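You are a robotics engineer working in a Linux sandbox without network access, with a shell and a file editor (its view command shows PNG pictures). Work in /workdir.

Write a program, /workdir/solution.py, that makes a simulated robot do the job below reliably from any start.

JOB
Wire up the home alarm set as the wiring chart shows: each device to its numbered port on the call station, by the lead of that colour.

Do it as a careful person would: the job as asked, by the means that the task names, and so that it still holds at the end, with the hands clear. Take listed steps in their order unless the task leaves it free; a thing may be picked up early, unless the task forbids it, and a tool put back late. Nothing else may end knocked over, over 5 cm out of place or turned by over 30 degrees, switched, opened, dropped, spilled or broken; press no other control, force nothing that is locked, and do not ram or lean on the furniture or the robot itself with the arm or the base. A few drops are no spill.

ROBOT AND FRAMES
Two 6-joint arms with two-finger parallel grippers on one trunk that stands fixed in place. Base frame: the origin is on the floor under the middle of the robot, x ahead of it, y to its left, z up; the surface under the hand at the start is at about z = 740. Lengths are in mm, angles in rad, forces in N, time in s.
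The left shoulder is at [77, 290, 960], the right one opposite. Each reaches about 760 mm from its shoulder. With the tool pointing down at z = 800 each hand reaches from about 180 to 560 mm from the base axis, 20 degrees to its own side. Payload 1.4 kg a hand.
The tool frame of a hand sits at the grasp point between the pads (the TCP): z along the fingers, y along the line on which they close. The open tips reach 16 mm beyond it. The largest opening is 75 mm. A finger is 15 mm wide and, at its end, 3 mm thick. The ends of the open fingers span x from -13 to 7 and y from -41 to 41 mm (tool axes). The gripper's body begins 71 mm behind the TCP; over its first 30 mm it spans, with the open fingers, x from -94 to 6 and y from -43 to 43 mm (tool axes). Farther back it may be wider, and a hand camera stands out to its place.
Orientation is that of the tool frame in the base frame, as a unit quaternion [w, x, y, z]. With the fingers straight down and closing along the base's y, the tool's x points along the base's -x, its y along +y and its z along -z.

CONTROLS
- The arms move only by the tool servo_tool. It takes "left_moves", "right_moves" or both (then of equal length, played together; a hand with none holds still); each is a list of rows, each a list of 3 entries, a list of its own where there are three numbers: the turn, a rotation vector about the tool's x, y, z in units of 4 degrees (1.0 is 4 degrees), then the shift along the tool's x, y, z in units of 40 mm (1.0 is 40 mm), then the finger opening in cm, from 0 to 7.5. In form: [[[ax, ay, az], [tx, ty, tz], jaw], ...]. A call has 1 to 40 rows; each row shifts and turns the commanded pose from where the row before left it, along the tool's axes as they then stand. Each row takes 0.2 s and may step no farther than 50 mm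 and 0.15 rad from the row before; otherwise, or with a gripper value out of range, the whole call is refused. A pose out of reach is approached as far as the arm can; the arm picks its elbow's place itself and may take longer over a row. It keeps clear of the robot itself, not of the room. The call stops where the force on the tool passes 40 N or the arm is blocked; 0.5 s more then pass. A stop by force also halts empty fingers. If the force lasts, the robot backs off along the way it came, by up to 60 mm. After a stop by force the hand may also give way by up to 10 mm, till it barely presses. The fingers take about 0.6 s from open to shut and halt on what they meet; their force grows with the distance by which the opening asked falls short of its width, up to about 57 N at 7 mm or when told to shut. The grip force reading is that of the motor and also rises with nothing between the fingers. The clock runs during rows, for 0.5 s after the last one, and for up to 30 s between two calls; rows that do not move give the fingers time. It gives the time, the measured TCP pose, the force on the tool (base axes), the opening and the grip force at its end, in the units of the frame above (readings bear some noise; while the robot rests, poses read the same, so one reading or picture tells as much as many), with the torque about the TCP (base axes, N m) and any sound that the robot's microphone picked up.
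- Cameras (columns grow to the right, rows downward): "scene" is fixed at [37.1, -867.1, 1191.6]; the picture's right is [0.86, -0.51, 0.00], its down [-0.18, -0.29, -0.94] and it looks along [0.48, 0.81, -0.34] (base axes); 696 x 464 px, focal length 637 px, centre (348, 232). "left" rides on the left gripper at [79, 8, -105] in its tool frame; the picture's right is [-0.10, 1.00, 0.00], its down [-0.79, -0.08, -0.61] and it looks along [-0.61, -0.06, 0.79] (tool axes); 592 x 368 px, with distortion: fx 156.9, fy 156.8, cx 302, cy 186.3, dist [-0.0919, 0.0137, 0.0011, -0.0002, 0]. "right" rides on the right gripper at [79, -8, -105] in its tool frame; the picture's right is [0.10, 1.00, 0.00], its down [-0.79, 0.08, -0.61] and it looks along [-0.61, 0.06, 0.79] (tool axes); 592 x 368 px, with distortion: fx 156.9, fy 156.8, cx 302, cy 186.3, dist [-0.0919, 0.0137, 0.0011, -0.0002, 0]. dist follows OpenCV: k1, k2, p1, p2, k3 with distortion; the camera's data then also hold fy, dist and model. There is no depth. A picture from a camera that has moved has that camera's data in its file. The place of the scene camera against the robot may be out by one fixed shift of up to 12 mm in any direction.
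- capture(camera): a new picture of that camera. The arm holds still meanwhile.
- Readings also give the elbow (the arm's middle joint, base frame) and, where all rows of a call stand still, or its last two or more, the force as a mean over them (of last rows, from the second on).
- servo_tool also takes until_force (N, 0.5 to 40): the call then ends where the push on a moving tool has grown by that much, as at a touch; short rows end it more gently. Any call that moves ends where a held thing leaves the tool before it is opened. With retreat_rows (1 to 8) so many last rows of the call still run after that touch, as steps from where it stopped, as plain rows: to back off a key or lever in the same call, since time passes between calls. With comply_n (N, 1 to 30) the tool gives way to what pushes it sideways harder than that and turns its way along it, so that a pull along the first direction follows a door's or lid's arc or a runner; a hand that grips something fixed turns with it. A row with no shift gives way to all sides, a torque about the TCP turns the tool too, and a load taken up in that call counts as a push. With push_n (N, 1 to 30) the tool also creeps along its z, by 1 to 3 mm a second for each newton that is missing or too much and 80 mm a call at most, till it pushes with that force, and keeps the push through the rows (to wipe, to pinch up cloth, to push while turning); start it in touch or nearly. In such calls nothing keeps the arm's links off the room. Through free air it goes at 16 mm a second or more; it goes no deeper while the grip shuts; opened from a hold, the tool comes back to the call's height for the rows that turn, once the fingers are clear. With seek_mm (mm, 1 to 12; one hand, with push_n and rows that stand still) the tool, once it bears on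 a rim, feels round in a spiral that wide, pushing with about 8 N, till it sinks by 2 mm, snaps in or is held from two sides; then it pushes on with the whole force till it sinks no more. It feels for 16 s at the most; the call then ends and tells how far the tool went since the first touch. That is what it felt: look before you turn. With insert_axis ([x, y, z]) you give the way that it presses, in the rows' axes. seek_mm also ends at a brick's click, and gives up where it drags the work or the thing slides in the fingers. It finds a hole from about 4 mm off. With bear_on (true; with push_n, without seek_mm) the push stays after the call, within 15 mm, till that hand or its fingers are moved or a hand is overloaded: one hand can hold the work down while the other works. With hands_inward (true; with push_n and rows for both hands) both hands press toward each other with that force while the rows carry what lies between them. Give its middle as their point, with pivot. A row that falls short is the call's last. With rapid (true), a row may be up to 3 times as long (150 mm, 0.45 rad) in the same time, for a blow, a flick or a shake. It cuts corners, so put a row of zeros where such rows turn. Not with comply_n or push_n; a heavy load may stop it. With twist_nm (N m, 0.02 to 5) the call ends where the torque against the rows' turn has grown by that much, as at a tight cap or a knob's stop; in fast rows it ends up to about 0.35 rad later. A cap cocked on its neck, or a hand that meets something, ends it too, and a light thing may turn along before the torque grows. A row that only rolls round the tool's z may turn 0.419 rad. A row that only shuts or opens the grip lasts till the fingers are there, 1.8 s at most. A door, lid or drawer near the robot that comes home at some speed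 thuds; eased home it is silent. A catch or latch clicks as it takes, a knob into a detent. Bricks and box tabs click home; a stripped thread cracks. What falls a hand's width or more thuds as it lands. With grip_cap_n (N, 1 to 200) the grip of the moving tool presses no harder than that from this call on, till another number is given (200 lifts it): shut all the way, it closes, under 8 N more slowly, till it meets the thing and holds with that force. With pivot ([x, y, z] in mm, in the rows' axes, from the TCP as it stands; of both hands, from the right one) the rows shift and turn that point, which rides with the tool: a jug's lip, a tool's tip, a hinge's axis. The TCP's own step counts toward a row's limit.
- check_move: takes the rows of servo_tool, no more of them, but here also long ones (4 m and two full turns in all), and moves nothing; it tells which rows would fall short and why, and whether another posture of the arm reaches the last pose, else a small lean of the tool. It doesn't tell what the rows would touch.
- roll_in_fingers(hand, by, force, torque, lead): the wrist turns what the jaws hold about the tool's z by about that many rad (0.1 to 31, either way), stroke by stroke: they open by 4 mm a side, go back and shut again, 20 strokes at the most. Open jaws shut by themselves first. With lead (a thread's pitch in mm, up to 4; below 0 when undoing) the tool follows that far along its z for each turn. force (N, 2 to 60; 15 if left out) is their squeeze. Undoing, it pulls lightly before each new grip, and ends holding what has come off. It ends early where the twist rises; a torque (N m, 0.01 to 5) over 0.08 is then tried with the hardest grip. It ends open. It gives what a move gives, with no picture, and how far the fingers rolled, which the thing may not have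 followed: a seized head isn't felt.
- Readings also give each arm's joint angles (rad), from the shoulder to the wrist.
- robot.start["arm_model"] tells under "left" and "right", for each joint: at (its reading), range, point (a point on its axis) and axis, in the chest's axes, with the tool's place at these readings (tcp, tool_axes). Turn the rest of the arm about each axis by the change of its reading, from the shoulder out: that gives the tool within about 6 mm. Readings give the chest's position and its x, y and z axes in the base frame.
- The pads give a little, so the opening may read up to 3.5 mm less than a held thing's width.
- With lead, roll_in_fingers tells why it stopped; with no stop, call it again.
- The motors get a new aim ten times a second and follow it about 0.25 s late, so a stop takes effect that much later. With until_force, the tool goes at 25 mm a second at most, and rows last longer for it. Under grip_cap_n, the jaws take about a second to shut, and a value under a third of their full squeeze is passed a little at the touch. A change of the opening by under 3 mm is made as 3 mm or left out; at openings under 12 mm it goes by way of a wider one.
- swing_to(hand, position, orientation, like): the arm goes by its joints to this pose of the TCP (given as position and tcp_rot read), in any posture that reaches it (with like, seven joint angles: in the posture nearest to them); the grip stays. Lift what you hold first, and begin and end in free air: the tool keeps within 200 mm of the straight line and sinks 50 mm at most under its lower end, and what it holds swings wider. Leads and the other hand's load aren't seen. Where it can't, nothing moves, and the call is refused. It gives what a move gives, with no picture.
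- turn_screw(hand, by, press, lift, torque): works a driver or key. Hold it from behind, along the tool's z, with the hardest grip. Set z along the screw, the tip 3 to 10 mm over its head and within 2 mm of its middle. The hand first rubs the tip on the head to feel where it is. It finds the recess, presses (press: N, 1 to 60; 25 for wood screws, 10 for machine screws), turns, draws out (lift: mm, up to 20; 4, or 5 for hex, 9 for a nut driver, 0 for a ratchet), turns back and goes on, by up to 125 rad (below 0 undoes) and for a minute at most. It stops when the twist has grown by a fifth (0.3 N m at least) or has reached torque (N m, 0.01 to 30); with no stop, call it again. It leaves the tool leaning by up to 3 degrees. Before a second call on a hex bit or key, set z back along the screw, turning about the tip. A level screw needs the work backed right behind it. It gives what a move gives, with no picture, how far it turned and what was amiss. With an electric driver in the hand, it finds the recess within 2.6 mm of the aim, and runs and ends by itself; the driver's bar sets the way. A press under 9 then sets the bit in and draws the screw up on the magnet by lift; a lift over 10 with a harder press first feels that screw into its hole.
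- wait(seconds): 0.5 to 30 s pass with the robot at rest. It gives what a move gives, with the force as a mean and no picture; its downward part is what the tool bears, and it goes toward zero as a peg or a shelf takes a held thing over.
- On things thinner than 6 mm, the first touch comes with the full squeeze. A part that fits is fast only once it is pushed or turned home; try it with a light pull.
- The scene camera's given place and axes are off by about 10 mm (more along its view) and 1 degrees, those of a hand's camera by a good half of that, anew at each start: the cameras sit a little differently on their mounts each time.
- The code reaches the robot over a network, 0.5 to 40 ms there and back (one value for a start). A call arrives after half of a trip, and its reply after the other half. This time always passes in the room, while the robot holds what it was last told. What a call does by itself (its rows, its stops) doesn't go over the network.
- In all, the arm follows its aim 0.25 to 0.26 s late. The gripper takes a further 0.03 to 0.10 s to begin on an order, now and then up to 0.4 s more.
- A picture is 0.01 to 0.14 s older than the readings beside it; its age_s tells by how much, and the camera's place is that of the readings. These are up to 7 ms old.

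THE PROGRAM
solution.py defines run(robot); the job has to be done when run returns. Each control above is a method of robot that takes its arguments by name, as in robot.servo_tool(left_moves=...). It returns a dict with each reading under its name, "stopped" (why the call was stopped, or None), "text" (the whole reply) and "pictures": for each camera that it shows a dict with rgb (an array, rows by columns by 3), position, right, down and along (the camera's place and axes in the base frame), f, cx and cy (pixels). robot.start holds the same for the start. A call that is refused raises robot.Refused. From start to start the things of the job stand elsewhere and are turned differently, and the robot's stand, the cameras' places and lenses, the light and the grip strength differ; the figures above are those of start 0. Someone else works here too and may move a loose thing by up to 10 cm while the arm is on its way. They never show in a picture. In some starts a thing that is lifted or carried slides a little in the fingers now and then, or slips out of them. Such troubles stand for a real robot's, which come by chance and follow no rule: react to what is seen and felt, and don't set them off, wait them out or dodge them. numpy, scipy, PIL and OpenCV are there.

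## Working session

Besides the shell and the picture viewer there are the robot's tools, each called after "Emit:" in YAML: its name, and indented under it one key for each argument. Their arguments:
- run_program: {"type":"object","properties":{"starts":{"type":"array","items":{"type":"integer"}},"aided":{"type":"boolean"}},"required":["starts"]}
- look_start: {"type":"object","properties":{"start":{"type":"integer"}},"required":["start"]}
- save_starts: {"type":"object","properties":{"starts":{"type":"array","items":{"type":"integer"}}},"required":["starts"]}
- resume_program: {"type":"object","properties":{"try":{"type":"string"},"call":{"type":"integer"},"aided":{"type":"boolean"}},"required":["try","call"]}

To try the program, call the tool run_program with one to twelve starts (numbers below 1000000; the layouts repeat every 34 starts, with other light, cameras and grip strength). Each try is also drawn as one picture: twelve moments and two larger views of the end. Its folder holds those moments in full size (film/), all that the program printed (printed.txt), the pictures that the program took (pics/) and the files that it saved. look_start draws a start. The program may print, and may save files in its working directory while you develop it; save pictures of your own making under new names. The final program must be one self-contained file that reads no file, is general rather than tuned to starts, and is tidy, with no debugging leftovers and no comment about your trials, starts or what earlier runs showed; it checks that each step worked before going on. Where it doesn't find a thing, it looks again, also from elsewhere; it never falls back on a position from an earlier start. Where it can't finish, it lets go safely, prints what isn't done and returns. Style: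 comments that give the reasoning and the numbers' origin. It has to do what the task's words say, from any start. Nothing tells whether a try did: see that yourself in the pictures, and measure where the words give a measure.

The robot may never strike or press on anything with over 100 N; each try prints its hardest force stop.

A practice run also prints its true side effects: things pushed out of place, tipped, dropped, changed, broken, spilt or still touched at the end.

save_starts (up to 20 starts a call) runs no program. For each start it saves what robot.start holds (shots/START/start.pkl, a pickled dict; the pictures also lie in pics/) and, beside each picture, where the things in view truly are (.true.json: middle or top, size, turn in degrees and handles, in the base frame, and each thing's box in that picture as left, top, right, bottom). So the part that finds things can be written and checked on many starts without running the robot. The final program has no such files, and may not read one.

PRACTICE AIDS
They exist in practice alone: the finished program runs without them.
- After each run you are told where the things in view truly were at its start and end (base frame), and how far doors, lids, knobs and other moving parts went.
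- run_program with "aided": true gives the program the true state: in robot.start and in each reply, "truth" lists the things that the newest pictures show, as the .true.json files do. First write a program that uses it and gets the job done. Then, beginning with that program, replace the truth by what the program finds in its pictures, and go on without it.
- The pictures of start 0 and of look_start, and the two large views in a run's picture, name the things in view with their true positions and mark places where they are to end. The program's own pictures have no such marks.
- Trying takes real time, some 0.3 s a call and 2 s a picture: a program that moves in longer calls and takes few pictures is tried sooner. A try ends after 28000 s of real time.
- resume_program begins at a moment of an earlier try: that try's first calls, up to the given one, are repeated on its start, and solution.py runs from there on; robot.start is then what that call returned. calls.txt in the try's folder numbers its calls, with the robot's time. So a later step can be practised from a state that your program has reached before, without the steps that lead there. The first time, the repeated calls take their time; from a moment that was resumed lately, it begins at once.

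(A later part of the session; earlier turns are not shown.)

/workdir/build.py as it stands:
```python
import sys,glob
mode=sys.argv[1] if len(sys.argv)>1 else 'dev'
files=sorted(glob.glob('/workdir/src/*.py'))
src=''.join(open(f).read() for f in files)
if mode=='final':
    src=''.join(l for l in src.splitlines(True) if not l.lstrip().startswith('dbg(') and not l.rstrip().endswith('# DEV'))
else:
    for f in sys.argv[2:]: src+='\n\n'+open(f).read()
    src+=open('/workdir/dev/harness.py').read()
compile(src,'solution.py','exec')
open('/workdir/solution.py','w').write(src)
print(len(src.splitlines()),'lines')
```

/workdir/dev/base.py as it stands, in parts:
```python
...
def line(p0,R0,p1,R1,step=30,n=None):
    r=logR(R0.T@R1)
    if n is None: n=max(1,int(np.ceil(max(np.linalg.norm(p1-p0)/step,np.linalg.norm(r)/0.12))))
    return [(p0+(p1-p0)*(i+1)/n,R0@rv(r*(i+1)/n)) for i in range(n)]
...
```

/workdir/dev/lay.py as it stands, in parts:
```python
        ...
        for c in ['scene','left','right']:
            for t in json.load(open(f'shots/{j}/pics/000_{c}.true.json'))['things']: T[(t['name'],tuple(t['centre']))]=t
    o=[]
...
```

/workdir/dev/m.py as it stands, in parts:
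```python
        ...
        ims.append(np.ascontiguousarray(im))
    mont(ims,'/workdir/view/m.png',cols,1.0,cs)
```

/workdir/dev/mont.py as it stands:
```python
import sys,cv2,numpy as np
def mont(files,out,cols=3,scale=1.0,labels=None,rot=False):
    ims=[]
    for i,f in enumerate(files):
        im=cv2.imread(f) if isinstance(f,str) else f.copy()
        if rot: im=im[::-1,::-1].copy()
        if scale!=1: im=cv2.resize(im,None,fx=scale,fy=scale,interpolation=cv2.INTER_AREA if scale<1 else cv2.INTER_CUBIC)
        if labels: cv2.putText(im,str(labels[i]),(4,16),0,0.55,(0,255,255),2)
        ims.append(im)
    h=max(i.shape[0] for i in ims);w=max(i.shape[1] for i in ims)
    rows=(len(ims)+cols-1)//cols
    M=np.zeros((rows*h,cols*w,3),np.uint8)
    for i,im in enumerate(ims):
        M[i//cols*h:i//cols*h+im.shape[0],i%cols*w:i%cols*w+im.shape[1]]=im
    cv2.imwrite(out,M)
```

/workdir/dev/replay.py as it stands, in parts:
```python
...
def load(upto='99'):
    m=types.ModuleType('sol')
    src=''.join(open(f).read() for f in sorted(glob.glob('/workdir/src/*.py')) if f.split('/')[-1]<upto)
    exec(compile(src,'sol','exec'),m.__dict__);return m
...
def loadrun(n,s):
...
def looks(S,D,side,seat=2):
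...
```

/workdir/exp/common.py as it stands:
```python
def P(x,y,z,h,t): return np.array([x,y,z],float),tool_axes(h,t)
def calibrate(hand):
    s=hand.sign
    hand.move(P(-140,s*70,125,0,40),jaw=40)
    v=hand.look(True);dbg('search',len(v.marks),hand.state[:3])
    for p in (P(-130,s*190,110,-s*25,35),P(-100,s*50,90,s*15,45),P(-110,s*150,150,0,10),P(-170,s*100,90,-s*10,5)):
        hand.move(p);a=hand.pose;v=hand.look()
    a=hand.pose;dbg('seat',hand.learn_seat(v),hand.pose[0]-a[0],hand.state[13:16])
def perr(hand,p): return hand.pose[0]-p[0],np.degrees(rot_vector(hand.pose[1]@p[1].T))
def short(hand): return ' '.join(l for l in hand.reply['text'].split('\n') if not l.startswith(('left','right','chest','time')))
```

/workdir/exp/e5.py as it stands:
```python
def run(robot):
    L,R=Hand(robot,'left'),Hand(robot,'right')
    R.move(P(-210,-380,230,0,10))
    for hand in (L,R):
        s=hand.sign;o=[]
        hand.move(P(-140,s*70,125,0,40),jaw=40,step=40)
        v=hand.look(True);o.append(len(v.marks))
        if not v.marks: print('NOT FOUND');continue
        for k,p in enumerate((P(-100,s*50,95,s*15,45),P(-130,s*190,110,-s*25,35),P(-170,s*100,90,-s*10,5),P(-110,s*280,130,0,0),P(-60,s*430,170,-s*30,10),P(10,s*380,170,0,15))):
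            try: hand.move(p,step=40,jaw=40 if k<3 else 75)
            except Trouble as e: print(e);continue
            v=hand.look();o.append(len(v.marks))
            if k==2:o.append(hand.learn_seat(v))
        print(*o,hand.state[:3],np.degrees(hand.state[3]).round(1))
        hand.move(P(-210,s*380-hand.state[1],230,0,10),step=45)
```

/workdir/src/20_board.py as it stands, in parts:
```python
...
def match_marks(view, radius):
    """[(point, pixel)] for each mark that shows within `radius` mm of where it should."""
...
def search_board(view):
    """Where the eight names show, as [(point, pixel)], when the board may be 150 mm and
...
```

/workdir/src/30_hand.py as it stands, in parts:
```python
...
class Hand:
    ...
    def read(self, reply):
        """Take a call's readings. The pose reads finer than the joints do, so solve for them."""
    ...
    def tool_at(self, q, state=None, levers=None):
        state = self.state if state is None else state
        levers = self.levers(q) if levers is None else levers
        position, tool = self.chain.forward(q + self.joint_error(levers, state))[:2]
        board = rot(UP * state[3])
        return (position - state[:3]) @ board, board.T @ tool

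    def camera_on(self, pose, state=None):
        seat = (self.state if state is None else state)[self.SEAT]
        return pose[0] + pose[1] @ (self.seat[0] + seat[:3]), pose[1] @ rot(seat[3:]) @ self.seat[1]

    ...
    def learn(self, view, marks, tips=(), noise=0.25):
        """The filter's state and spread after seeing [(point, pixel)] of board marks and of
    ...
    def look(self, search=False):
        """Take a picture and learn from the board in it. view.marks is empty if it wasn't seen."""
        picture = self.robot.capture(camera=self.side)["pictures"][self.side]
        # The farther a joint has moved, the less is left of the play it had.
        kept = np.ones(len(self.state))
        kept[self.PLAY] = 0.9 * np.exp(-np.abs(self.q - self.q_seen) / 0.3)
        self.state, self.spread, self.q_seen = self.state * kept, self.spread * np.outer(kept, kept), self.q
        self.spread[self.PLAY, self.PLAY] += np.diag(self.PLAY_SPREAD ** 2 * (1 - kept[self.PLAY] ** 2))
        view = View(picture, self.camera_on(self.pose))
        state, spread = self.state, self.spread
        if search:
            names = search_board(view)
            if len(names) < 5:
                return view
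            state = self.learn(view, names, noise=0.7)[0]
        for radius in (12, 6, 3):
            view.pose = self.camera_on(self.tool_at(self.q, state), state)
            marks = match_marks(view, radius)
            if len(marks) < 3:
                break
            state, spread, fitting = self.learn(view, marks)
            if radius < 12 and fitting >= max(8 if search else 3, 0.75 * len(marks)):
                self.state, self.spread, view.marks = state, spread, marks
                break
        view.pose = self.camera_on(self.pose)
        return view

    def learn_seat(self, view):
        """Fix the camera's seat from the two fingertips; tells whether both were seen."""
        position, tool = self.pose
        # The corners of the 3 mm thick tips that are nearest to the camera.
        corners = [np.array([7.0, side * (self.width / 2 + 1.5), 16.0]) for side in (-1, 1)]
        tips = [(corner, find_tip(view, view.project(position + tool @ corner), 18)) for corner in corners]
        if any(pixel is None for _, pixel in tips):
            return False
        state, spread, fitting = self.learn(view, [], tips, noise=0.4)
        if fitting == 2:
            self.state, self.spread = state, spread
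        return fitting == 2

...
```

```bash
cd /workdir; python - <<'E'
s=open('src/30_hand.py').read()
a=s.index("        state, spread = self.state, self.spread\n        if search:");b=s.index("    def learn_seat")
s=s[:a]+'''        if search:
            names = search_board(view)
            if len(names) >= 5:
                self.lock_on(view, self.learn(view, names, noise=0.7)[0], (10, 5, 3), 8)
        elif not self.lock_on(view, self.state, (10, 5, 3), 3):
            self.lock_on(view, self.state, (28, 10, 5, 3), 5)
        view.pose = self.camera_on(self.pose)
        return view

    def lock_on(self, view, state, radii, least):
        """Match the marks within ever smaller radii, and keep what they teach if they agree."""
        for radius in radii:
            view.pose = self.camera_on(self.tool_at(self.q, state), state)
            marks = match_marks(view, radius)
            if len(marks) < 3:
                break
            state, spread, fitting = self.learn(view, marks)
            if radius < 10 and fitting >= max(least, 0.75 * len(marks)):
                self.state, self.spread, view.marks = state, spread, marks
                break
        return bool(view.marks)

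'''+s[b:]
open('src/30_hand.py','w').write(s)
E
cat > dev/t_cal.py <<'E'
import sys,glob;sys.path.insert(0,'dev')
from replay import *
S=load()
for a in sys.argv[1:]:
  for f in sorted(glob.glob('runs/%03d_*'%int(a))):
    s=int(f.split('start')[1]);D=loadrun(int(a),s);o=[]
    if len(D['log'])<5:continue
    for side in ('left','right'):
        o.append(' '.join('%2d'%len(v.marks) for H,v in looks(S,D,side)))
    print(s,' | '.join(o))
E
python dev/t_cal.py 12;  python build.py dev exp/common.py exp/e5.py
```

```text
0 18 17  9  9 16  0  9 | 18 16  9  6 14  0  9
1 17 16  6  6 16  0  8 | 15 16  8  6 14  0 13
10 18 16  8  8  9  0 13 | 18 16  8  6 14  0 13
11 18 17  8  9 14  0 14 | 18 16  9  6 14  0 12
661 linesTraceback (most recent call last):
  File "/workdir/dev/t_cal.py", line 6, in <module>
    s=int(f.split('start')[1]);D=loadrun(int(a),s);o=[]
                                 ~~~~~~~^^^^^^^^^^
  File "/workdir/dev/replay.py", line 15, in loadrun
    run='/workdir/runs/%03d_start%d'%(n,s);D=pickle.load(open(run+'/log.pkl','rb'));P=picfiles(run)
                                                                                      ~~~~~~~~^^^^^
  File "/workdir/dev/m.py", line 4, in picfiles
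    calls=[int(l.split()[0]) for l in open(run+'/calls.txt') if l.split()[-1]=='capture']
                                      ~~~~^^^^^^^^^^^^^^^^^^
FileNotFoundError: [Errno 2] No such file or directory: '/workdir/runs/012_start2/calls.txt'
```

Emit:
run_program:
  starts: [2,3,12,13,14,15,16,17,18,19,20,21]
  aided: true

```text
start 2: the program ran to its end; ended at 38 s after 31 calls; force stops 0; side effects: none; picture: runs/013_start2/film.png
truly, at the start (base frame, mm): green lead middle [514.0, 317.0, 743.0]; green plug middle [618.0, 349.0, 746.0], turned -86.0 degrees; green plug middle [621.0, 297.0, 746.0], turned -86.0 degrees; red lead middle [372.0, 275.0, 743.0]; red plug middle [472.0, 318.0, 746.0], turned -80.0 degrees; red plug middle [481.0, 267.0, 746.0], turned -80.0 degrees; yellow lead middle [392.0, -420.0, 743.0]; yellow plug middle [485.0, -364.0, 746.0], turned -73.0 degrees; yellow plug middle [500.0, -414.0, 746.0], turned -73.0 degrees; blue lead middle [546.0, -480.0, 743.0]; blue plug middle [654.0, -493.0, 746.0], turned -111.0 degrees; blue plug middle [635.0, -541.0, 746.0], turned -111.0 degrees; chestnut bar middle [495.0, 630.0, 748.0], turned -2.0 degrees
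truly, at the end (base frame, mm): green lead middle [514.0, 317.0, 743.0]; green plug middle [618.0, 349.0, 746.0], turned -86.0 degrees; green plug middle [621.0, 297.0, 746.0], turned -86.0 degrees; red lead middle [372.0, 275.0, 743.0]; red plug middle [472.0, 318.0, 746.0], turned -80.0 degrees; red plug middle [481.0, 267.0, 746.0], turned -80.0 degrees; yellow lead middle [392.0, -420.0, 743.0]; yellow plug middle [485.0, -364.0, 746.0], turned -73.0 degrees; yellow plug middle [500.0, -414.0, 746.0], turned -73.0 degrees; blue lead middle [546.0, -480.0, 743.0]; blue plug middle [654.0, -493.0, 746.0], turned -111.0 degrees; blue plug middle [635.0, -541.0, 746.0], turned -111.0 degrees; medicine cup middle [370.0, -590.0, 760.0], turned -90.0 degrees; mist baffle middle [475.0, -580.0, 754.0], turned -90.0 degrees; air filter middle [395.0, -690.0, 754.0], turned -90.0 degrees; chestnut bar middle [495.0, 630.0, 748.0], turned -2.0 degrees
18 16 8 8 True 16 0 13 [467.5 -51.9 738.1] -0.3
16 17 9 7 True 14 0 12 [464.3 -42.  739.9] 0.4

start 3: the program ran to its end; ended at 38 s after 31 calls; force stops 0; side effects: none; picture: runs/013_start3/film.png
truly, at the start (base frame, mm): green lead middle [577.0, 469.0, 743.0]; green plug middle [684.0, 451.0, 746.0], turned -114.0 degrees; green plug middle [663.0, 403.0, 746.0], turned -114.0 degrees; red lead middle [319.0, 317.0, 743.0]; red plug middle [426.0, 295.0, 746.0], turned -116.0 degrees; red plug middle [404.0, 248.0, 746.0], turned -116.0 degrees; yellow lead middle [293.0, -188.0, 742.0]; yellow plug middle [402.0, -186.0, 746.0], turned -103.0 degrees; yellow plug middle [391.0, -236.0, 746.0], turned -103.0 degrees; blue lead middle [501.0, -300.0, 743.0]; blue plug middle [613.0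, -311.0, 746.0], turned -126.0 degrees; blue plug middle [583.0, -353.0, 746.0], turned -126.0 degrees; medicine cup middle [370.0, -540.0, 760.0], turned -90.0 degrees; air filter middle [395.0, -640.0, 754.0], turned -90.0 degrees; mist baffle middle [475.0, -530.0, 754.0], turned -90.0 degrees
truly, at the end (base frame, mm): green lead middle [577.0, 469.0, 743.0]; green plug middle [684.0, 451.0, 746.0], turned -114.0 degrees; green plug middle [663.0, 403.0, 746.0], turned -114.0 degrees; red lead middle [319.0, 317.0, 743.0]; red plug middle [426.0, 295.0, 746.0], turned -116.0 degrees; red plug middle [404.0, 248.0, 746.0], turned -116.0 degrees; yellow lead middle [293.0, -188.0, 742.0]; yellow plug middle [402.0, -186.0, 746.0], turned -103.0 degrees; yellow plug middle [391.0, -236.0, 746.0], turned -103.0 degrees; blue lead middle [501.0, -300.0, 743.0]; blue plug middle [613.0, -311.0, 746.0], turned -126.0 degrees; blue plug middle [583.0, -353.0, 746.0], turned -126.0 degrees; medicine cup middle [370.0, -540.0, 760.0], turned -90.0 degrees; mist baffle middle [475.0, -530.0, 754.0], turned -90.0 degrees; air filter middle [395.0, -640.0, 754.0], turned -90.0 degrees; chestnut bar middle [495.0, 680.0, 748.0], turned -2.0 degrees
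18 17 9 9 True 16 0 12 [491.5  -1.  738.4] -0.3
17 17 7 7 True 12 0 9 [470.9   4.2 737.7] -0.0

start 12: the program ran to its end; ended at 37 s after 31 calls; force stops 0; side effects: none; picture: runs/013_start12/film.png
truly, at the start (base frame, mm): green lead middle [460.0, 355.0, 743.0]; green plug middle [562.0, 391.0, 746.0], turned -84.0 degrees; green plug middle [567.0, 340.0, 746.0], turned -84.0 degrees; red lead middle [322.0, 321.0, 743.0]; red plug middle [426.0, 290.0, 746.0], turned -121.0 degrees; red plug middle [400.0, 246.0, 746.0], turned -121.0 degrees; yellow lead middle [315.0, -297.0, 743.0]; yellow plug middle [418.0, -260.0, 746.0], turned -84.0 degrees; yellow plug middle [423.0, -311.0, 746.0], turned -84.0 degrees; blue lead middle [611.0, -321.0, 743.0]; blue plug middle [719.0, -314.0, 746.0], turned -100.0 degrees; blue plug middle [710.0, -365.0, 746.0], turned -100.0 degrees; medicine cup middle [370.0, -540.0, 760.0], turned -90.0 degrees; air filter middle [395.0, -640.0, 754.0], turned -90.0 degrees; mist baffle middle [475.0, -530.0, 754.0], turned -90.0 degrees
truly, at the end (base frame, mm): green lead middle [460.0, 355.0, 743.0]; green plug middle [562.0, 391.0, 746.0], turned -84.0 degrees; green plug middle [567.0, 340.0, 746.0], turned -84.0 degrees; red lead middle [322.0, 321.0, 743.0]; red plug middle [426.0, 290.0, 746.0], turned -121.0 degrees; red plug middle [400.0, 246.0, 746.0], turned -121.0 degrees; yellow lead middle [315.0, -297.0, 743.0]; yellow plug middle [418.0, -260.0, 746.0], turned -84.0 degrees; yellow plug middle [423.0, -311.0, 746.0], turned -84.0 degrees; blue lead middle [611.0, -321.0, 743.0]; blue plug middle [719.0, -314.0, 746.0], turned -100.0 degrees; blue plug middle [710.0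, -365.0, 746.0], turned -100.0 degrees; medicine cup middle [370.0, -540.0, 760.0], turned -90.0 degrees; mist baffle middle [475.0, -530.0, 754.0], turned -90.0 degrees; air filter middle [395.0, -640.0, 754.0], turned -90.0 degrees; chestnut bar middle [495.0, 680.0, 748.0], turned -2.0 degrees
17 16 7 8 True 16 0 11 [465.9   6.3 738.6] 0.3
18 15 9 6 True 14 0 9 [465.8   4.7 739. ] 0.3

start 13: the program ran to its end; ended at 36 s after 31 calls; force stops 0; side effects: none; picture: runs/013_start13/film.png
truly, at the start (base frame, mm): green lead middle [597.0, 399.0, 743.0]; green plug middle [694.0, 449.0, 746.0], turned -76.0 degrees; green plug middle [706.0, 398.0, 746.0], turned -76.0 degrees; red lead middle [360.0, 330.0, 743.0]; red plug middle [431.0, 413.0, 746.0], turned -54.0 degrees; red plug middle [461.0, 371.0, 746.0], turned -54.0 degrees; yellow lead middle [360.0, -291.0, 743.0]; yellow plug middle [466.0, -268.0, 746.0], turned -91.0 degrees; yellow plug middle [465.0, -319.0, 746.0], turned -91.0 degrees; blue lead middle [439.0, -357.0, 743.0]; blue plug middle [547.0, -342.0, 746.0], turned -96.0 degrees; blue plug middle [541.0, -394.0, 746.0], turned -96.0 degrees; medicine cup middle [420.0, -490.0, 760.0], turned -90.0 degrees; air filter middle [445.0, -590.0, 754.0], turned -90.0 degrees; mist baffle middle [525.0, -480.0, 754.0], turned -90.0 degrees
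truly, at the end (base frame, mm): green lead middle [597.0, 399.0, 743.0]; green plug middle [694.0, 449.0, 746.0], turned -76.0 degrees; green plug middle [706.0, 398.0, 746.0], turned -76.0 degrees; red lead middle [360.0, 330.0, 743.0]; red plug middle [431.0, 413.0, 746.0], turned -54.0 degrees; red plug middle [461.0, 371.0, 746.0], turned -54.0 degrees; yellow lead middle [360.0, -291.0, 743.0]; yellow plug middle [466.0, -268.0, 746.0], turned -91.0 degrees; yellow plug middle [465.0, -319.0, 746.0], turned -91.0 degrees; blue lead middle [439.0, -357.0, 743.0]; blue plug middle [547.0, -342.0, 746.0], turned -96.0 degrees; blue plug middle [541.0, -394.0, 746.0], turned -96.0 degrees; medicine cup middle [420.0, -490.0, 760.0], turned -90.0 degrees; mist baffle middle [525.0, -480.0, 754.0], turned -90.0 degrees; air filter middle [445.0, -590.0, 754.0], turned -90.0 degrees
18 17 9 9 True 16 0 11 [539.6  62.1 738.3] 0.7
18 17 9 8 True 13 0 11 [527.4  51.3 738.4] -0.1

start 14: the program ran to its end; ended at 40 s after 31 calls; force stops 0; side effects: none; picture: runs/013_start14/film.png
truly, at the start (base frame, mm): green lead middle [498.0, 411.0, 743.0]; red lead middle [293.0, 192.0, 742.0]; red plug middle [378.0, 260.0, 746.0], turned -65.0 degrees; red plug middle [400.0, 213.0, 746.0], turned -65.0 degrees; yellow lead middle [313.0, -326.0, 743.0]; yellow plug middle [399.0, -260.0, 746.0], turned -66.0 degrees; yellow plug middle [420.0, -307.0, 746.0], turned -66.0 degrees; blue lead middle [599.0, -353.0, 743.0]; blue plug middle [699.0, -310.0, 746.0], turned -81.0 degrees; blue plug middle [707.0, -362.0, 746.0], turned -81.0 degrees; chestnut bar middle [495.0, 680.0, 748.0], turned -2.0 degrees; wiring chart middle [704.0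, -68.0, 873.0], turned -89.0 degrees
truly, at the end (base frame, mm): green lead middle [498.0, 411.0, 743.0]; green plug middle [606.0, 396.0, 746.0], turned -112.0 degrees; green plug middle [586.0, 348.0, 746.0], turned -112.0 degrees; red lead middle [293.0, 192.0, 742.0]; red plug middle [378.0, 260.0, 746.0], turned -65.0 degrees; red plug middle [400.0, 213.0, 746.0], turned -65.0 degrees; yellow lead middle [313.0, -326.0, 743.0]; yellow plug middle [399.0, -260.0, 746.0], turned -66.0 degrees; yellow plug middle [420.0, -307.0, 746.0], turned -66.0 degrees; blue lead middle [599.0, -353.0, 743.0]; blue plug middle [699.0, -310.0, 746.0], turned -81.0 degrees; blue plug middle [707.0, -362.0, 746.0], turned -81.0 degrees; medicine cup middle [370.0, -540.0, 760.0], turned -90.0 degrees; mist baffle middle [475.0, -530.0, 754.0], turned -90.0 degrees; air filter middle [395.0, -640.0, 754.0], turned -90.0 degrees; chestnut bar middle [495.0, 680.0, 748.0], turned -2.0 degrees
17 17 8 9 True 14 0 13 [463.4  -0.5 739.1] -0.1
18 16 9 7 True 15 0 11 [481.   -0.1 737.9] -0.2

start 15: the program ran to its end; ended at 38 s after 31 calls; force stops 0; side effects: none; picture: runs/013_start15/film.png
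truly, at the start (base frame, mm): green lead middle [545.0, 365.0, 743.0]; green plug middle [650.0, 336.0, 746.0], turned -119.0 degrees; green plug middle [625.0, 291.0, 746.0], turned -119.0 degrees; red lead middle [319.0, 304.0, 743.0]; red plug middle [428.0, 309.0, 746.0], turned -101.0 degrees; red plug middle [418.0, 259.0, 746.0], turned -101.0 degrees; yellow lead middle [291.0, -245.0, 742.0]; yellow plug middle [400.0, -250.0, 746.0], turned -106.0 degrees; yellow plug middle [386.0, -300.0, 746.0], turned -106.0 degrees; blue lead middle [593.0, -294.0, 743.0]; blue plug middle [706.0, -288.0, 746.0], turned -119.0 degrees; blue plug middle [681.0, -334.0, 746.0], turned -119.0 degrees; chestnut bar middle [495.0, 680.0, 748.0], turned -2.0 degrees
truly, at the end (base frame, mm): green lead middle [545.0, 365.0, 743.0]; green plug middle [650.0, 336.0, 746.0], turned -119.0 degrees; green plug middle [625.0, 291.0, 746.0], turned -119.0 degrees; red lead middle [319.0, 304.0, 743.0]; red plug middle [428.0, 309.0, 746.0], turned -101.0 degrees; red plug middle [418.0, 259.0, 746.0], turned -101.0 degrees; yellow lead middle [291.0, -245.0, 742.0]; yellow plug middle [400.0, -250.0, 746.0], turned -106.0 degrees; yellow plug middle [386.0, -300.0, 746.0], turned -106.0 degrees; blue lead middle [593.0, -294.0, 743.0]; blue plug middle [706.0, -288.0, 746.0], turned -119.0 degrees; blue plug middle [681.0, -334.0, 746.0], turned -119.0 degrees; medicine cup middle [370.0, -540.0, 760.0], turned -90.0 degrees; mist baffle middle [475.0, -530.0, 754.0], turned -90.0 degrees; air filter middle [395.0, -640.0, 754.0], turned -90.0 degrees; chestnut bar middle [495.0, 680.0, 748.0], turned -2.0 degrees
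17 16 8 8 True 16 0 12 [463.2  -6.2 740.8] -0.6
18 16 7 7 True 14 0 8 [473.5  -4.  738.7] -0.6

start 16: the program ran to its end; ended at 37 s after 31 calls; force stops 0; side effects: none; picture: runs/013_start16/film.png
truly, at the start (base frame, mm): green lead middle [506.0, 322.0, 743.0]; green plug middle [593.0, 387.0, 746.0], turned -67.0 degrees; green plug middle [614.0, 339.0, 746.0], turned -67.0 degrees; red lead middle [274.0, 241.0, 741.0]; red plug middle [380.0, 266.0, 746.0], turned -90.0 degrees; red plug middle [380.0, 214.0, 746.0], turned -90.0 degrees; yellow lead middle [406.0, -381.0, 743.0]; yellow plug middle [511.0, -352.0, 746.0], turned -89.0 degrees; yellow plug middle [512.0, -404.0, 746.0], turned -89.0 degrees; blue lead middle [529.0, -535.0, 743.0]; blue plug middle [615.0, -484.0, 746.0], turned -59.0 degrees; blue plug middle [642.0, -528.0, 746.0], turned -59.0 degrees; medicine cup middle [370.0, -590.0, 760.0], turned -90.0 degrees; mist baffle middle [475.0, -580.0, 754.0], turned -90.0 degrees; air filter middle [395.0, -690.0, 754.0], turned -90.0 degrees
truly, at the end (base frame, mm): green lead middle [506.0, 322.0, 743.0]; green plug middle [593.0, 387.0, 746.0], turned -67.0 degrees; green plug middle [614.0, 339.0, 746.0], turned -67.0 degrees; red lead middle [274.0, 241.0, 741.0]; red plug middle [380.0, 266.0, 746.0], turned -90.0 degrees; red plug middle [380.0, 214.0, 746.0], turned -90.0 degrees; yellow lead middle [406.0, -381.0, 743.0]; yellow plug middle [511.0, -352.0, 746.0], turned -89.0 degrees; yellow plug middle [512.0, -404.0, 746.0], turned -89.0 degrees; blue lead middle [529.0, -535.0, 743.0]; blue plug middle [615.0, -484.0, 746.0], turned -59.0 degrees; blue plug middle [642.0, -528.0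, 746.0], turned -59.0 degrees; medicine cup middle [370.0, -590.0, 760.0], turned -90.0 degrees; mist baffle middle [475.0, -580.0, 754.0], turned -90.0 degrees; air filter middle [395.0, -690.0, 754.0], turned -90.0 degrees; chestnut bar middle [495.0, 630.0, 748.0], turned -2.0 degrees
truly, parts that move: red mailer right inner wall turns from 90 (shut) to 0 (open) degrees: 0 at the start, 0 to 0 on the way, 0 at the end
18 17 10 8 True 16 0 13 [457.4 -56.7 736.8] -0.9
17 15 8 4 True 14 0 12 [465.3 -52.8 739.9] -0.3

start 17: the program ran to its end; ended at 38 s after 31 calls; force stops 0; side effects: none; picture: runs/013_start17/film.png
truly, at the start (base frame, mm): green lead middle [529.0, 367.0, 743.0]; green plug middle [633.0, 399.0, 746.0], turned -87.0 degrees; green plug middle [636.0, 347.0, 746.0], turned -87.0 degrees; red lead middle [378.0, 398.0, 743.0]; red plug middle [479.0, 356.0, 746.0], turned -127.0 degrees; red plug middle [445.0, 313.0, 746.0], turned -127.0 degrees; yellow lead middle [321.0, -297.0, 743.0]; yellow plug middle [430.0, -300.0, 746.0], turned -105.0 degrees; yellow plug middle [416.0, -350.0, 746.0], turned -105.0 degrees; blue lead middle [588.0, -390.0, 743.0]; blue plug middle [697.0, -384.0, 746.0], turned -101.0 degrees; blue plug middle [687.0, -435.0, 746.0], turned -101.0 degrees; medicine cup middle [370.0, -540.0, 760.0], turned -90.0 degrees; air filter middle [395.0, -640.0, 754.0], turned -90.0 degrees; mist baffle middle [475.0, -530.0, 754.0], turned -90.0 degrees; chestnut bar middle [495.0, 680.0, 748.0], turned -2.0 degrees
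truly, at the end (base frame, mm): green lead middle [529.0, 367.0, 743.0]; green plug middle [633.0, 399.0, 746.0], turned -87.0 degrees; green plug middle [636.0, 347.0, 746.0], turned -87.0 degrees; red lead middle [378.0, 398.0, 743.0]; red plug middle [479.0, 356.0, 746.0], turned -127.0 degrees; red plug middle [445.0, 313.0, 746.0], turned -127.0 degrees; yellow lead middle [321.0, -297.0, 743.0]; yellow plug middle [430.0, -300.0, 746.0], turned -105.0 degrees; yellow plug middle [416.0, -350.0, 746.0], turned -105.0 degrees; blue lead middle [588.0, -390.0, 743.0]; blue plug middle [697.0, -384.0, 746.0], turned -101.0 degrees; blue plug middle [687.0, -435.0, 746.0], turned -101.0 degrees; medicine cup middle [370.0, -540.0, 760.0], turned -90.0 degrees; mist baffle middle [475.0, -530.0, 754.0], turned -90.0 degrees; air filter middle [395.0, -640.0, 754.0], turned -90.0 degrees; chestnut bar middle [495.0, 680.0, 748.0], turned -2.0 degrees
18 18 7 9 True 14 0 12 [474.8  -0.7 739.6] 0.1
17 17 7 7 True 13 0 13 [467.3   6.4 738.2] 0.3

start 18: the program ran to its end; ended at 39 s after 31 calls; force stops 0; side effects: none; picture: runs/013_start18/film.png
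truly, at the start (base frame, mm): green lead middle [615.0, 342.0, 743.0]; green plug middle [722.0, 360.0, 746.0], turned -94.0 degrees; green plug middle [718.0, 308.0, 746.0], turned -94.0 degrees; red lead middle [366.0, 323.0, 743.0]; red plug middle [475.0, 320.0, 746.0], turned -105.0 degrees; red plug middle [462.0, 270.0, 746.0], turned -105.0 degrees; yellow lead middle [429.0, -374.0, 743.0]; yellow plug middle [538.0, -374.0, 746.0], turned -104.0 degrees; yellow plug middle [525.0, -425.0, 746.0], turned -104.0 degrees; blue lead middle [612.0, -530.0, 743.0]; blue plug middle [702.0, -469.0, 746.0], turned -70.0 degrees; blue plug middle [720.0, -518.0, 746.0], turned -70.0 degrees; chestnut bar middle [495.0, 630.0, 748.0], turned -2.0 degrees
truly, at the end (base frame, mm): green lead middle [615.0, 342.0, 743.0]; green plug middle [722.0, 360.0, 746.0], turned -94.0 degrees; green plug middle [718.0, 308.0, 746.0], turned -94.0 degrees; red lead middle [366.0, 323.0, 743.0]; red plug middle [475.0, 320.0, 746.0], turned -105.0 degrees; red plug middle [462.0, 270.0, 746.0], turned -105.0 degrees; yellow lead middle [429.0, -374.0, 743.0]; yellow plug middle [538.0, -374.0, 746.0], turned -104.0 degrees; yellow plug middle [525.0, -425.0, 746.0], turned -104.0 degrees; blue lead middle [612.0, -530.0, 743.0]; blue plug middle [702.0, -469.0, 746.0], turned -70.0 degrees; blue plug middle [720.0, -518.0, 746.0], turned -70.0 degrees; medicine cup middle [370.0, -590.0, 760.0], turned -90.0 degrees; mist baffle middle [475.0, -580.0, 754.0], turned -90.0 degrees; air filter middle [395.0, -690.0, 754.0], turned -90.0 degrees; chestnut bar middle [495.0, 630.0, 748.0], turned -2.0 degrees
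18 16 9 8 True 16 0 12 [458.7 -49.5 737.5] -0.5
17 17 7 7 True 14 0 11 [455.4 -46.7 739.4] -0.0

start 19: the program ran to its end; ended at 40 s after 31 calls; force stops 0; side effects: none; picture: runs/013_start19/film.png
truly, at the start (base frame, mm): green lead middle [581.0, 283.0, 743.0]; green plug middle [656.0, 309.0, 746.0], turned -51.0 degrees; green plug middle [689.0, 269.0, 746.0], turned -51.0 degrees; red lead middle [320.0, 243.0, 743.0]; red plug middle [426.0, 272.0, 746.0], turned -89.0 degrees; red plug middle [427.0, 220.0, 746.0], turned -89.0 degrees; yellow lead middle [271.0, -250.0, 741.0]; yellow plug middle [377.0, -273.0, 746.0], turned -115.0 degrees; yellow plug middle [355.0, -320.0, 746.0], turned -115.0 degrees; blue lead middle [611.0, -366.0, 743.0]; chestnut bar middle [495.0, 680.0, 748.0], turned -2.0 degrees; wiring chart middle [728.0, -114.0, 873.0], turned -82.0 degrees
truly, at the end (base frame, mm): green lead middle [581.0, 283.0, 743.0]; green plug middle [656.0, 309.0, 746.0], turned -51.0 degrees; green plug middle [689.0, 269.0, 746.0], turned -51.0 degrees; red lead middle [320.0, 243.0, 743.0]; red plug middle [426.0, 272.0, 746.0], turned -89.0 degrees; red plug middle [427.0, 220.0, 746.0], turned -89.0 degrees; yellow lead middle [271.0, -250.0, 741.0]; yellow plug middle [377.0, -273.0, 746.0], turned -115.0 degrees; yellow plug middle [355.0, -320.0, 746.0], turned -115.0 degrees; blue lead middle [611.0, -366.0, 743.0]; blue plug middle [684.0, -447.0, 746.0], turned -125.0 degrees; medicine cup middle [370.0, -540.0, 760.0], turned -90.0 degrees; mist baffle middle [475.0, -530.0, 754.0], turned -90.0 degrees; air filter middle [395.0, -640.0, 754.0], turned -90.0 degrees; chestnut bar middle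 [495.0, 680.0, 748.0], turned -2.0 degrees
truly, parts that move: red mailer right inner wall turns from 90 (shut) to 0 (open) degrees: 0 at the start, 0 to 0 on the way, 0 at the end
17 17 8 9 True 9 0 11 [475.7  -4.6 737.9] -0.3
18 18 7 7 True 12 0 13 [482.2  -7.4 737.6] -0.8

start 20: the program ran to its end; ended at 39 s after 31 calls; force stops 0; side effects: none; picture: runs/013_start20/film.png
truly, at the start (base frame, mm): green lead middle [588.0, 270.0, 743.0]; green plug middle [693.0, 247.0, 746.0], turned -113.0 degrees; green plug middle [672.0, 199.0, 746.0], turned -113.0 degrees; red lead middle [433.0, 207.0, 743.0]; red plug middle [531.0, 254.0, 746.0], turned -78.0 degrees; yellow lead middle [288.0, -293.0, 742.0]; yellow plug middle [397.0, -285.0, 746.0], turned -99.0 degrees; yellow plug middle [388.0, -336.0, 746.0], turned -99.0 degrees; blue lead middle [461.0, -397.0, 743.0]; blue plug middle [563.0, -439.0, 746.0], turned -128.0 degrees; blue plug middle [530.0, -479.0, 746.0], turned -128.0 degrees; chestnut bar middle [495.0, 580.0, 748.0], turned -2.0 degrees; balm box middle [620.0, 580.0, 749.0], turned 2.0 degrees
truly, at the end (base frame, mm): green lead middle [588.0, 270.0, 743.0]; green plug middle [693.0, 247.0, 746.0], turned -113.0 degrees; green plug middle [672.0, 199.0, 746.0], turned -113.0 degrees; red lead middle [433.0, 207.0, 743.0]; red plug middle [531.0, 254.0, 746.0], turned -78.0 degrees; red plug middle [541.0, 203.0, 746.0], turned -78.0 degrees; yellow lead middle [288.0, -293.0, 742.0]; yellow plug middle [397.0, -285.0, 746.0], turned -99.0 degrees; yellow plug middle [388.0, -336.0, 746.0], turned -99.0 degrees; blue lead middle [461.0, -397.0, 743.0]; blue plug middle [563.0, -439.0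, 746.0], turned -128.0 degrees; blue plug middle [530.0, -479.0, 746.0], turned -128.0 degrees; medicine cup middle [370.0, -640.0, 760.0], turned -90.0 degrees; chestnut bar middle [495.0, 580.0, 748.0], turned -2.0 degrees; mist baffle middle [475.0, -630.0, 754.0], turned -90.0 degrees; air filter middle [395.0, -740.0, 754.0], turned -90.0 degrees
18 17 8 8 True 16 0 14 [473.6 -92.2 739.7] 0.5
16 17 8 6 True 14 0 13 [458.8 -95.6 739.6] 0.6

start 21: the program ran to its end; ended at 39 s after 31 calls; force stops 0; side effects: none; picture: runs/013_start21/film.png
truly, at the start (base frame, mm): green lead middle [609.0, 305.0, 743.0]; green plug middle [714.0, 321.0, 746.0], turned -91.0 degrees; green plug middle [713.0, 269.0, 746.0], turned -91.0 degrees; red lead middle [406.0, 391.0, 743.0]; red plug middle [511.0, 363.0, 746.0], turned -119.0 degrees; red plug middle [486.0, 317.0, 746.0], turned -119.0 degrees; yellow lead middle [297.0, -344.0, 742.0]; yellow plug middle [395.0, -296.0, 746.0], turned -78.0 degrees; yellow plug middle [406.0, -347.0, 746.0], turned -78.0 degrees; blue lead middle [452.0, -419.0, 743.0]; blue plug middle [552.0, -376.0, 746.0], turned -81.0 degrees; blue plug middle [561.0, -427.0, 746.0], turned -81.0 degrees; chestnut bar middle [495.0, 680.0, 748.0], turned -2.0 degrees
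truly, at the end (base frame, mm): green lead middle [609.0, 305.0, 743.0]; green plug middle [714.0, 321.0, 746.0], turned -91.0 degrees; green plug middle [713.0, 269.0, 746.0], turned -91.0 degrees; red lead middle [406.0, 391.0, 743.0]; red plug middle [511.0, 363.0, 746.0], turned -119.0 degrees; red plug middle [486.0, 317.0, 746.0], turned -119.0 degrees; yellow lead middle [297.0, -344.0, 742.0]; yellow plug middle [395.0, -296.0, 746.0], turned -78.0 degrees; yellow plug middle [406.0, -347.0, 746.0], turned -78.0 degrees; blue lead middle [452.0, -419.0, 743.0]; blue plug middle [552.0, -376.0, 746.0], turned -81.0 degrees; blue plug middle [561.0, -427.0, 746.0], turned -81.0 degrees; medicine cup middle [370.0, -540.0, 760.0], turned -90.0 degrees; mist baffle middle [475.0, -530.0, 754.0], turned -90.0 degrees; air filter middle [395.0, -640.0, 754.0], turned -90.0 degrees; chestnut bar middle [495.0, 680.0, 748.0], turned -2.0 degrees
18 17 7 8 True 16 0 12 [467.5   3.2 739.6] 0.1
17 16 8 7 True 12 0 13 [467.4 -11.3 739.1] -1.1
```

```bash
cd /workdir; cat > dev/laydraw.py <<'E'
import sys,glob,json,os;sys.path.insert(0,'dev')
from replay import *
from mont import mont
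ims=[];labs=[];ALL={}
for i in range(34):
    T={}
    for j in (i,i+34):
        for c in ['scene','left','right']:
            f=f'shots/{j}/pics/000_{c}.true.json'
            if os.path.exists(f):
                for t in json.load(open(f))['things']: T[(t['name'],tuple(t['centre']))]=t
    for n in (12,13):
        f='runs/%03d_start%d/log.pkl'%(n,i)
        if os.path.exists(f):
            for e in pickle.load(open(f,'rb'))['log']:
                for t in (e.get('r') or {}).get('truth') or []: T[(t['name'],tuple(t['centre']))]=t
    B=None
    for (n,c),t in T.items():
        if n=='medicine cup':B=np.array(c[:2])+[105,540]
        if n=='chestnut bar' and B is None:B=np.array(c[:2])-[20,680]
    if B is None: print(i,'no board');B=np.array([475,0])
    ALL[i]=(B,T)
    k=0.24;im=np.full((150,310,3),235,np.uint8)
    def px(p): return (int(145-k*(p[1]-B[1])),int(85-k*(p[0]-B[0])))
    cv2.rectangle(im,px(B+[0,270]),px(B+[115,-270]),(60,110,150),-1);cv2.line(im,px(B+[-225,700]),px(B+[-225,-700]),(0,0,0))
    for (n,c),t in T.items():
        col={'red':(0,0,255),'gre':(0,160,0),'blu':(255,0,0),'yel':(0,190,220)}.get(n[:3])
        if n.endswith('plug'):
            a=np.radians(t['yaw']+90);d=np.array([np.cos(a),np.sin(a)]);c=np.array(c[:2]);cv2.line(im,px(c+26*d),px(c-26*d),col,3)
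        elif n.endswith('lead'): cv2.polylines(im,[np.array([px(p) for p in t['corners']])],True,col,1)
        elif n=='wiring chart':
            a=np.radians(t['yaw']);d=np.array([np.cos(a),np.sin(a)]);c=np.array(c[:2])-[95,0];cv2.line(im,px(c+210*d),px(c-210*d),(90,90,90),2)
        elif n in('medicine cup','mist baffle','air filter'): cv2.circle(im,px(c),6,(120,120,120),1)
    cv2.putText(im,f'{i} {B[0]:.0f},{B[1]:.0f}',(100,145),0,0.45,(0,0,0),1);ims.append(im[:,:300]);im[:,0]=0
mont(ims,'view/m.png',5);pickle.dump(ALL,open('dev/ALL.pkl','wb'))
E
python dev/laydraw.py
```

```text
(no output)
```

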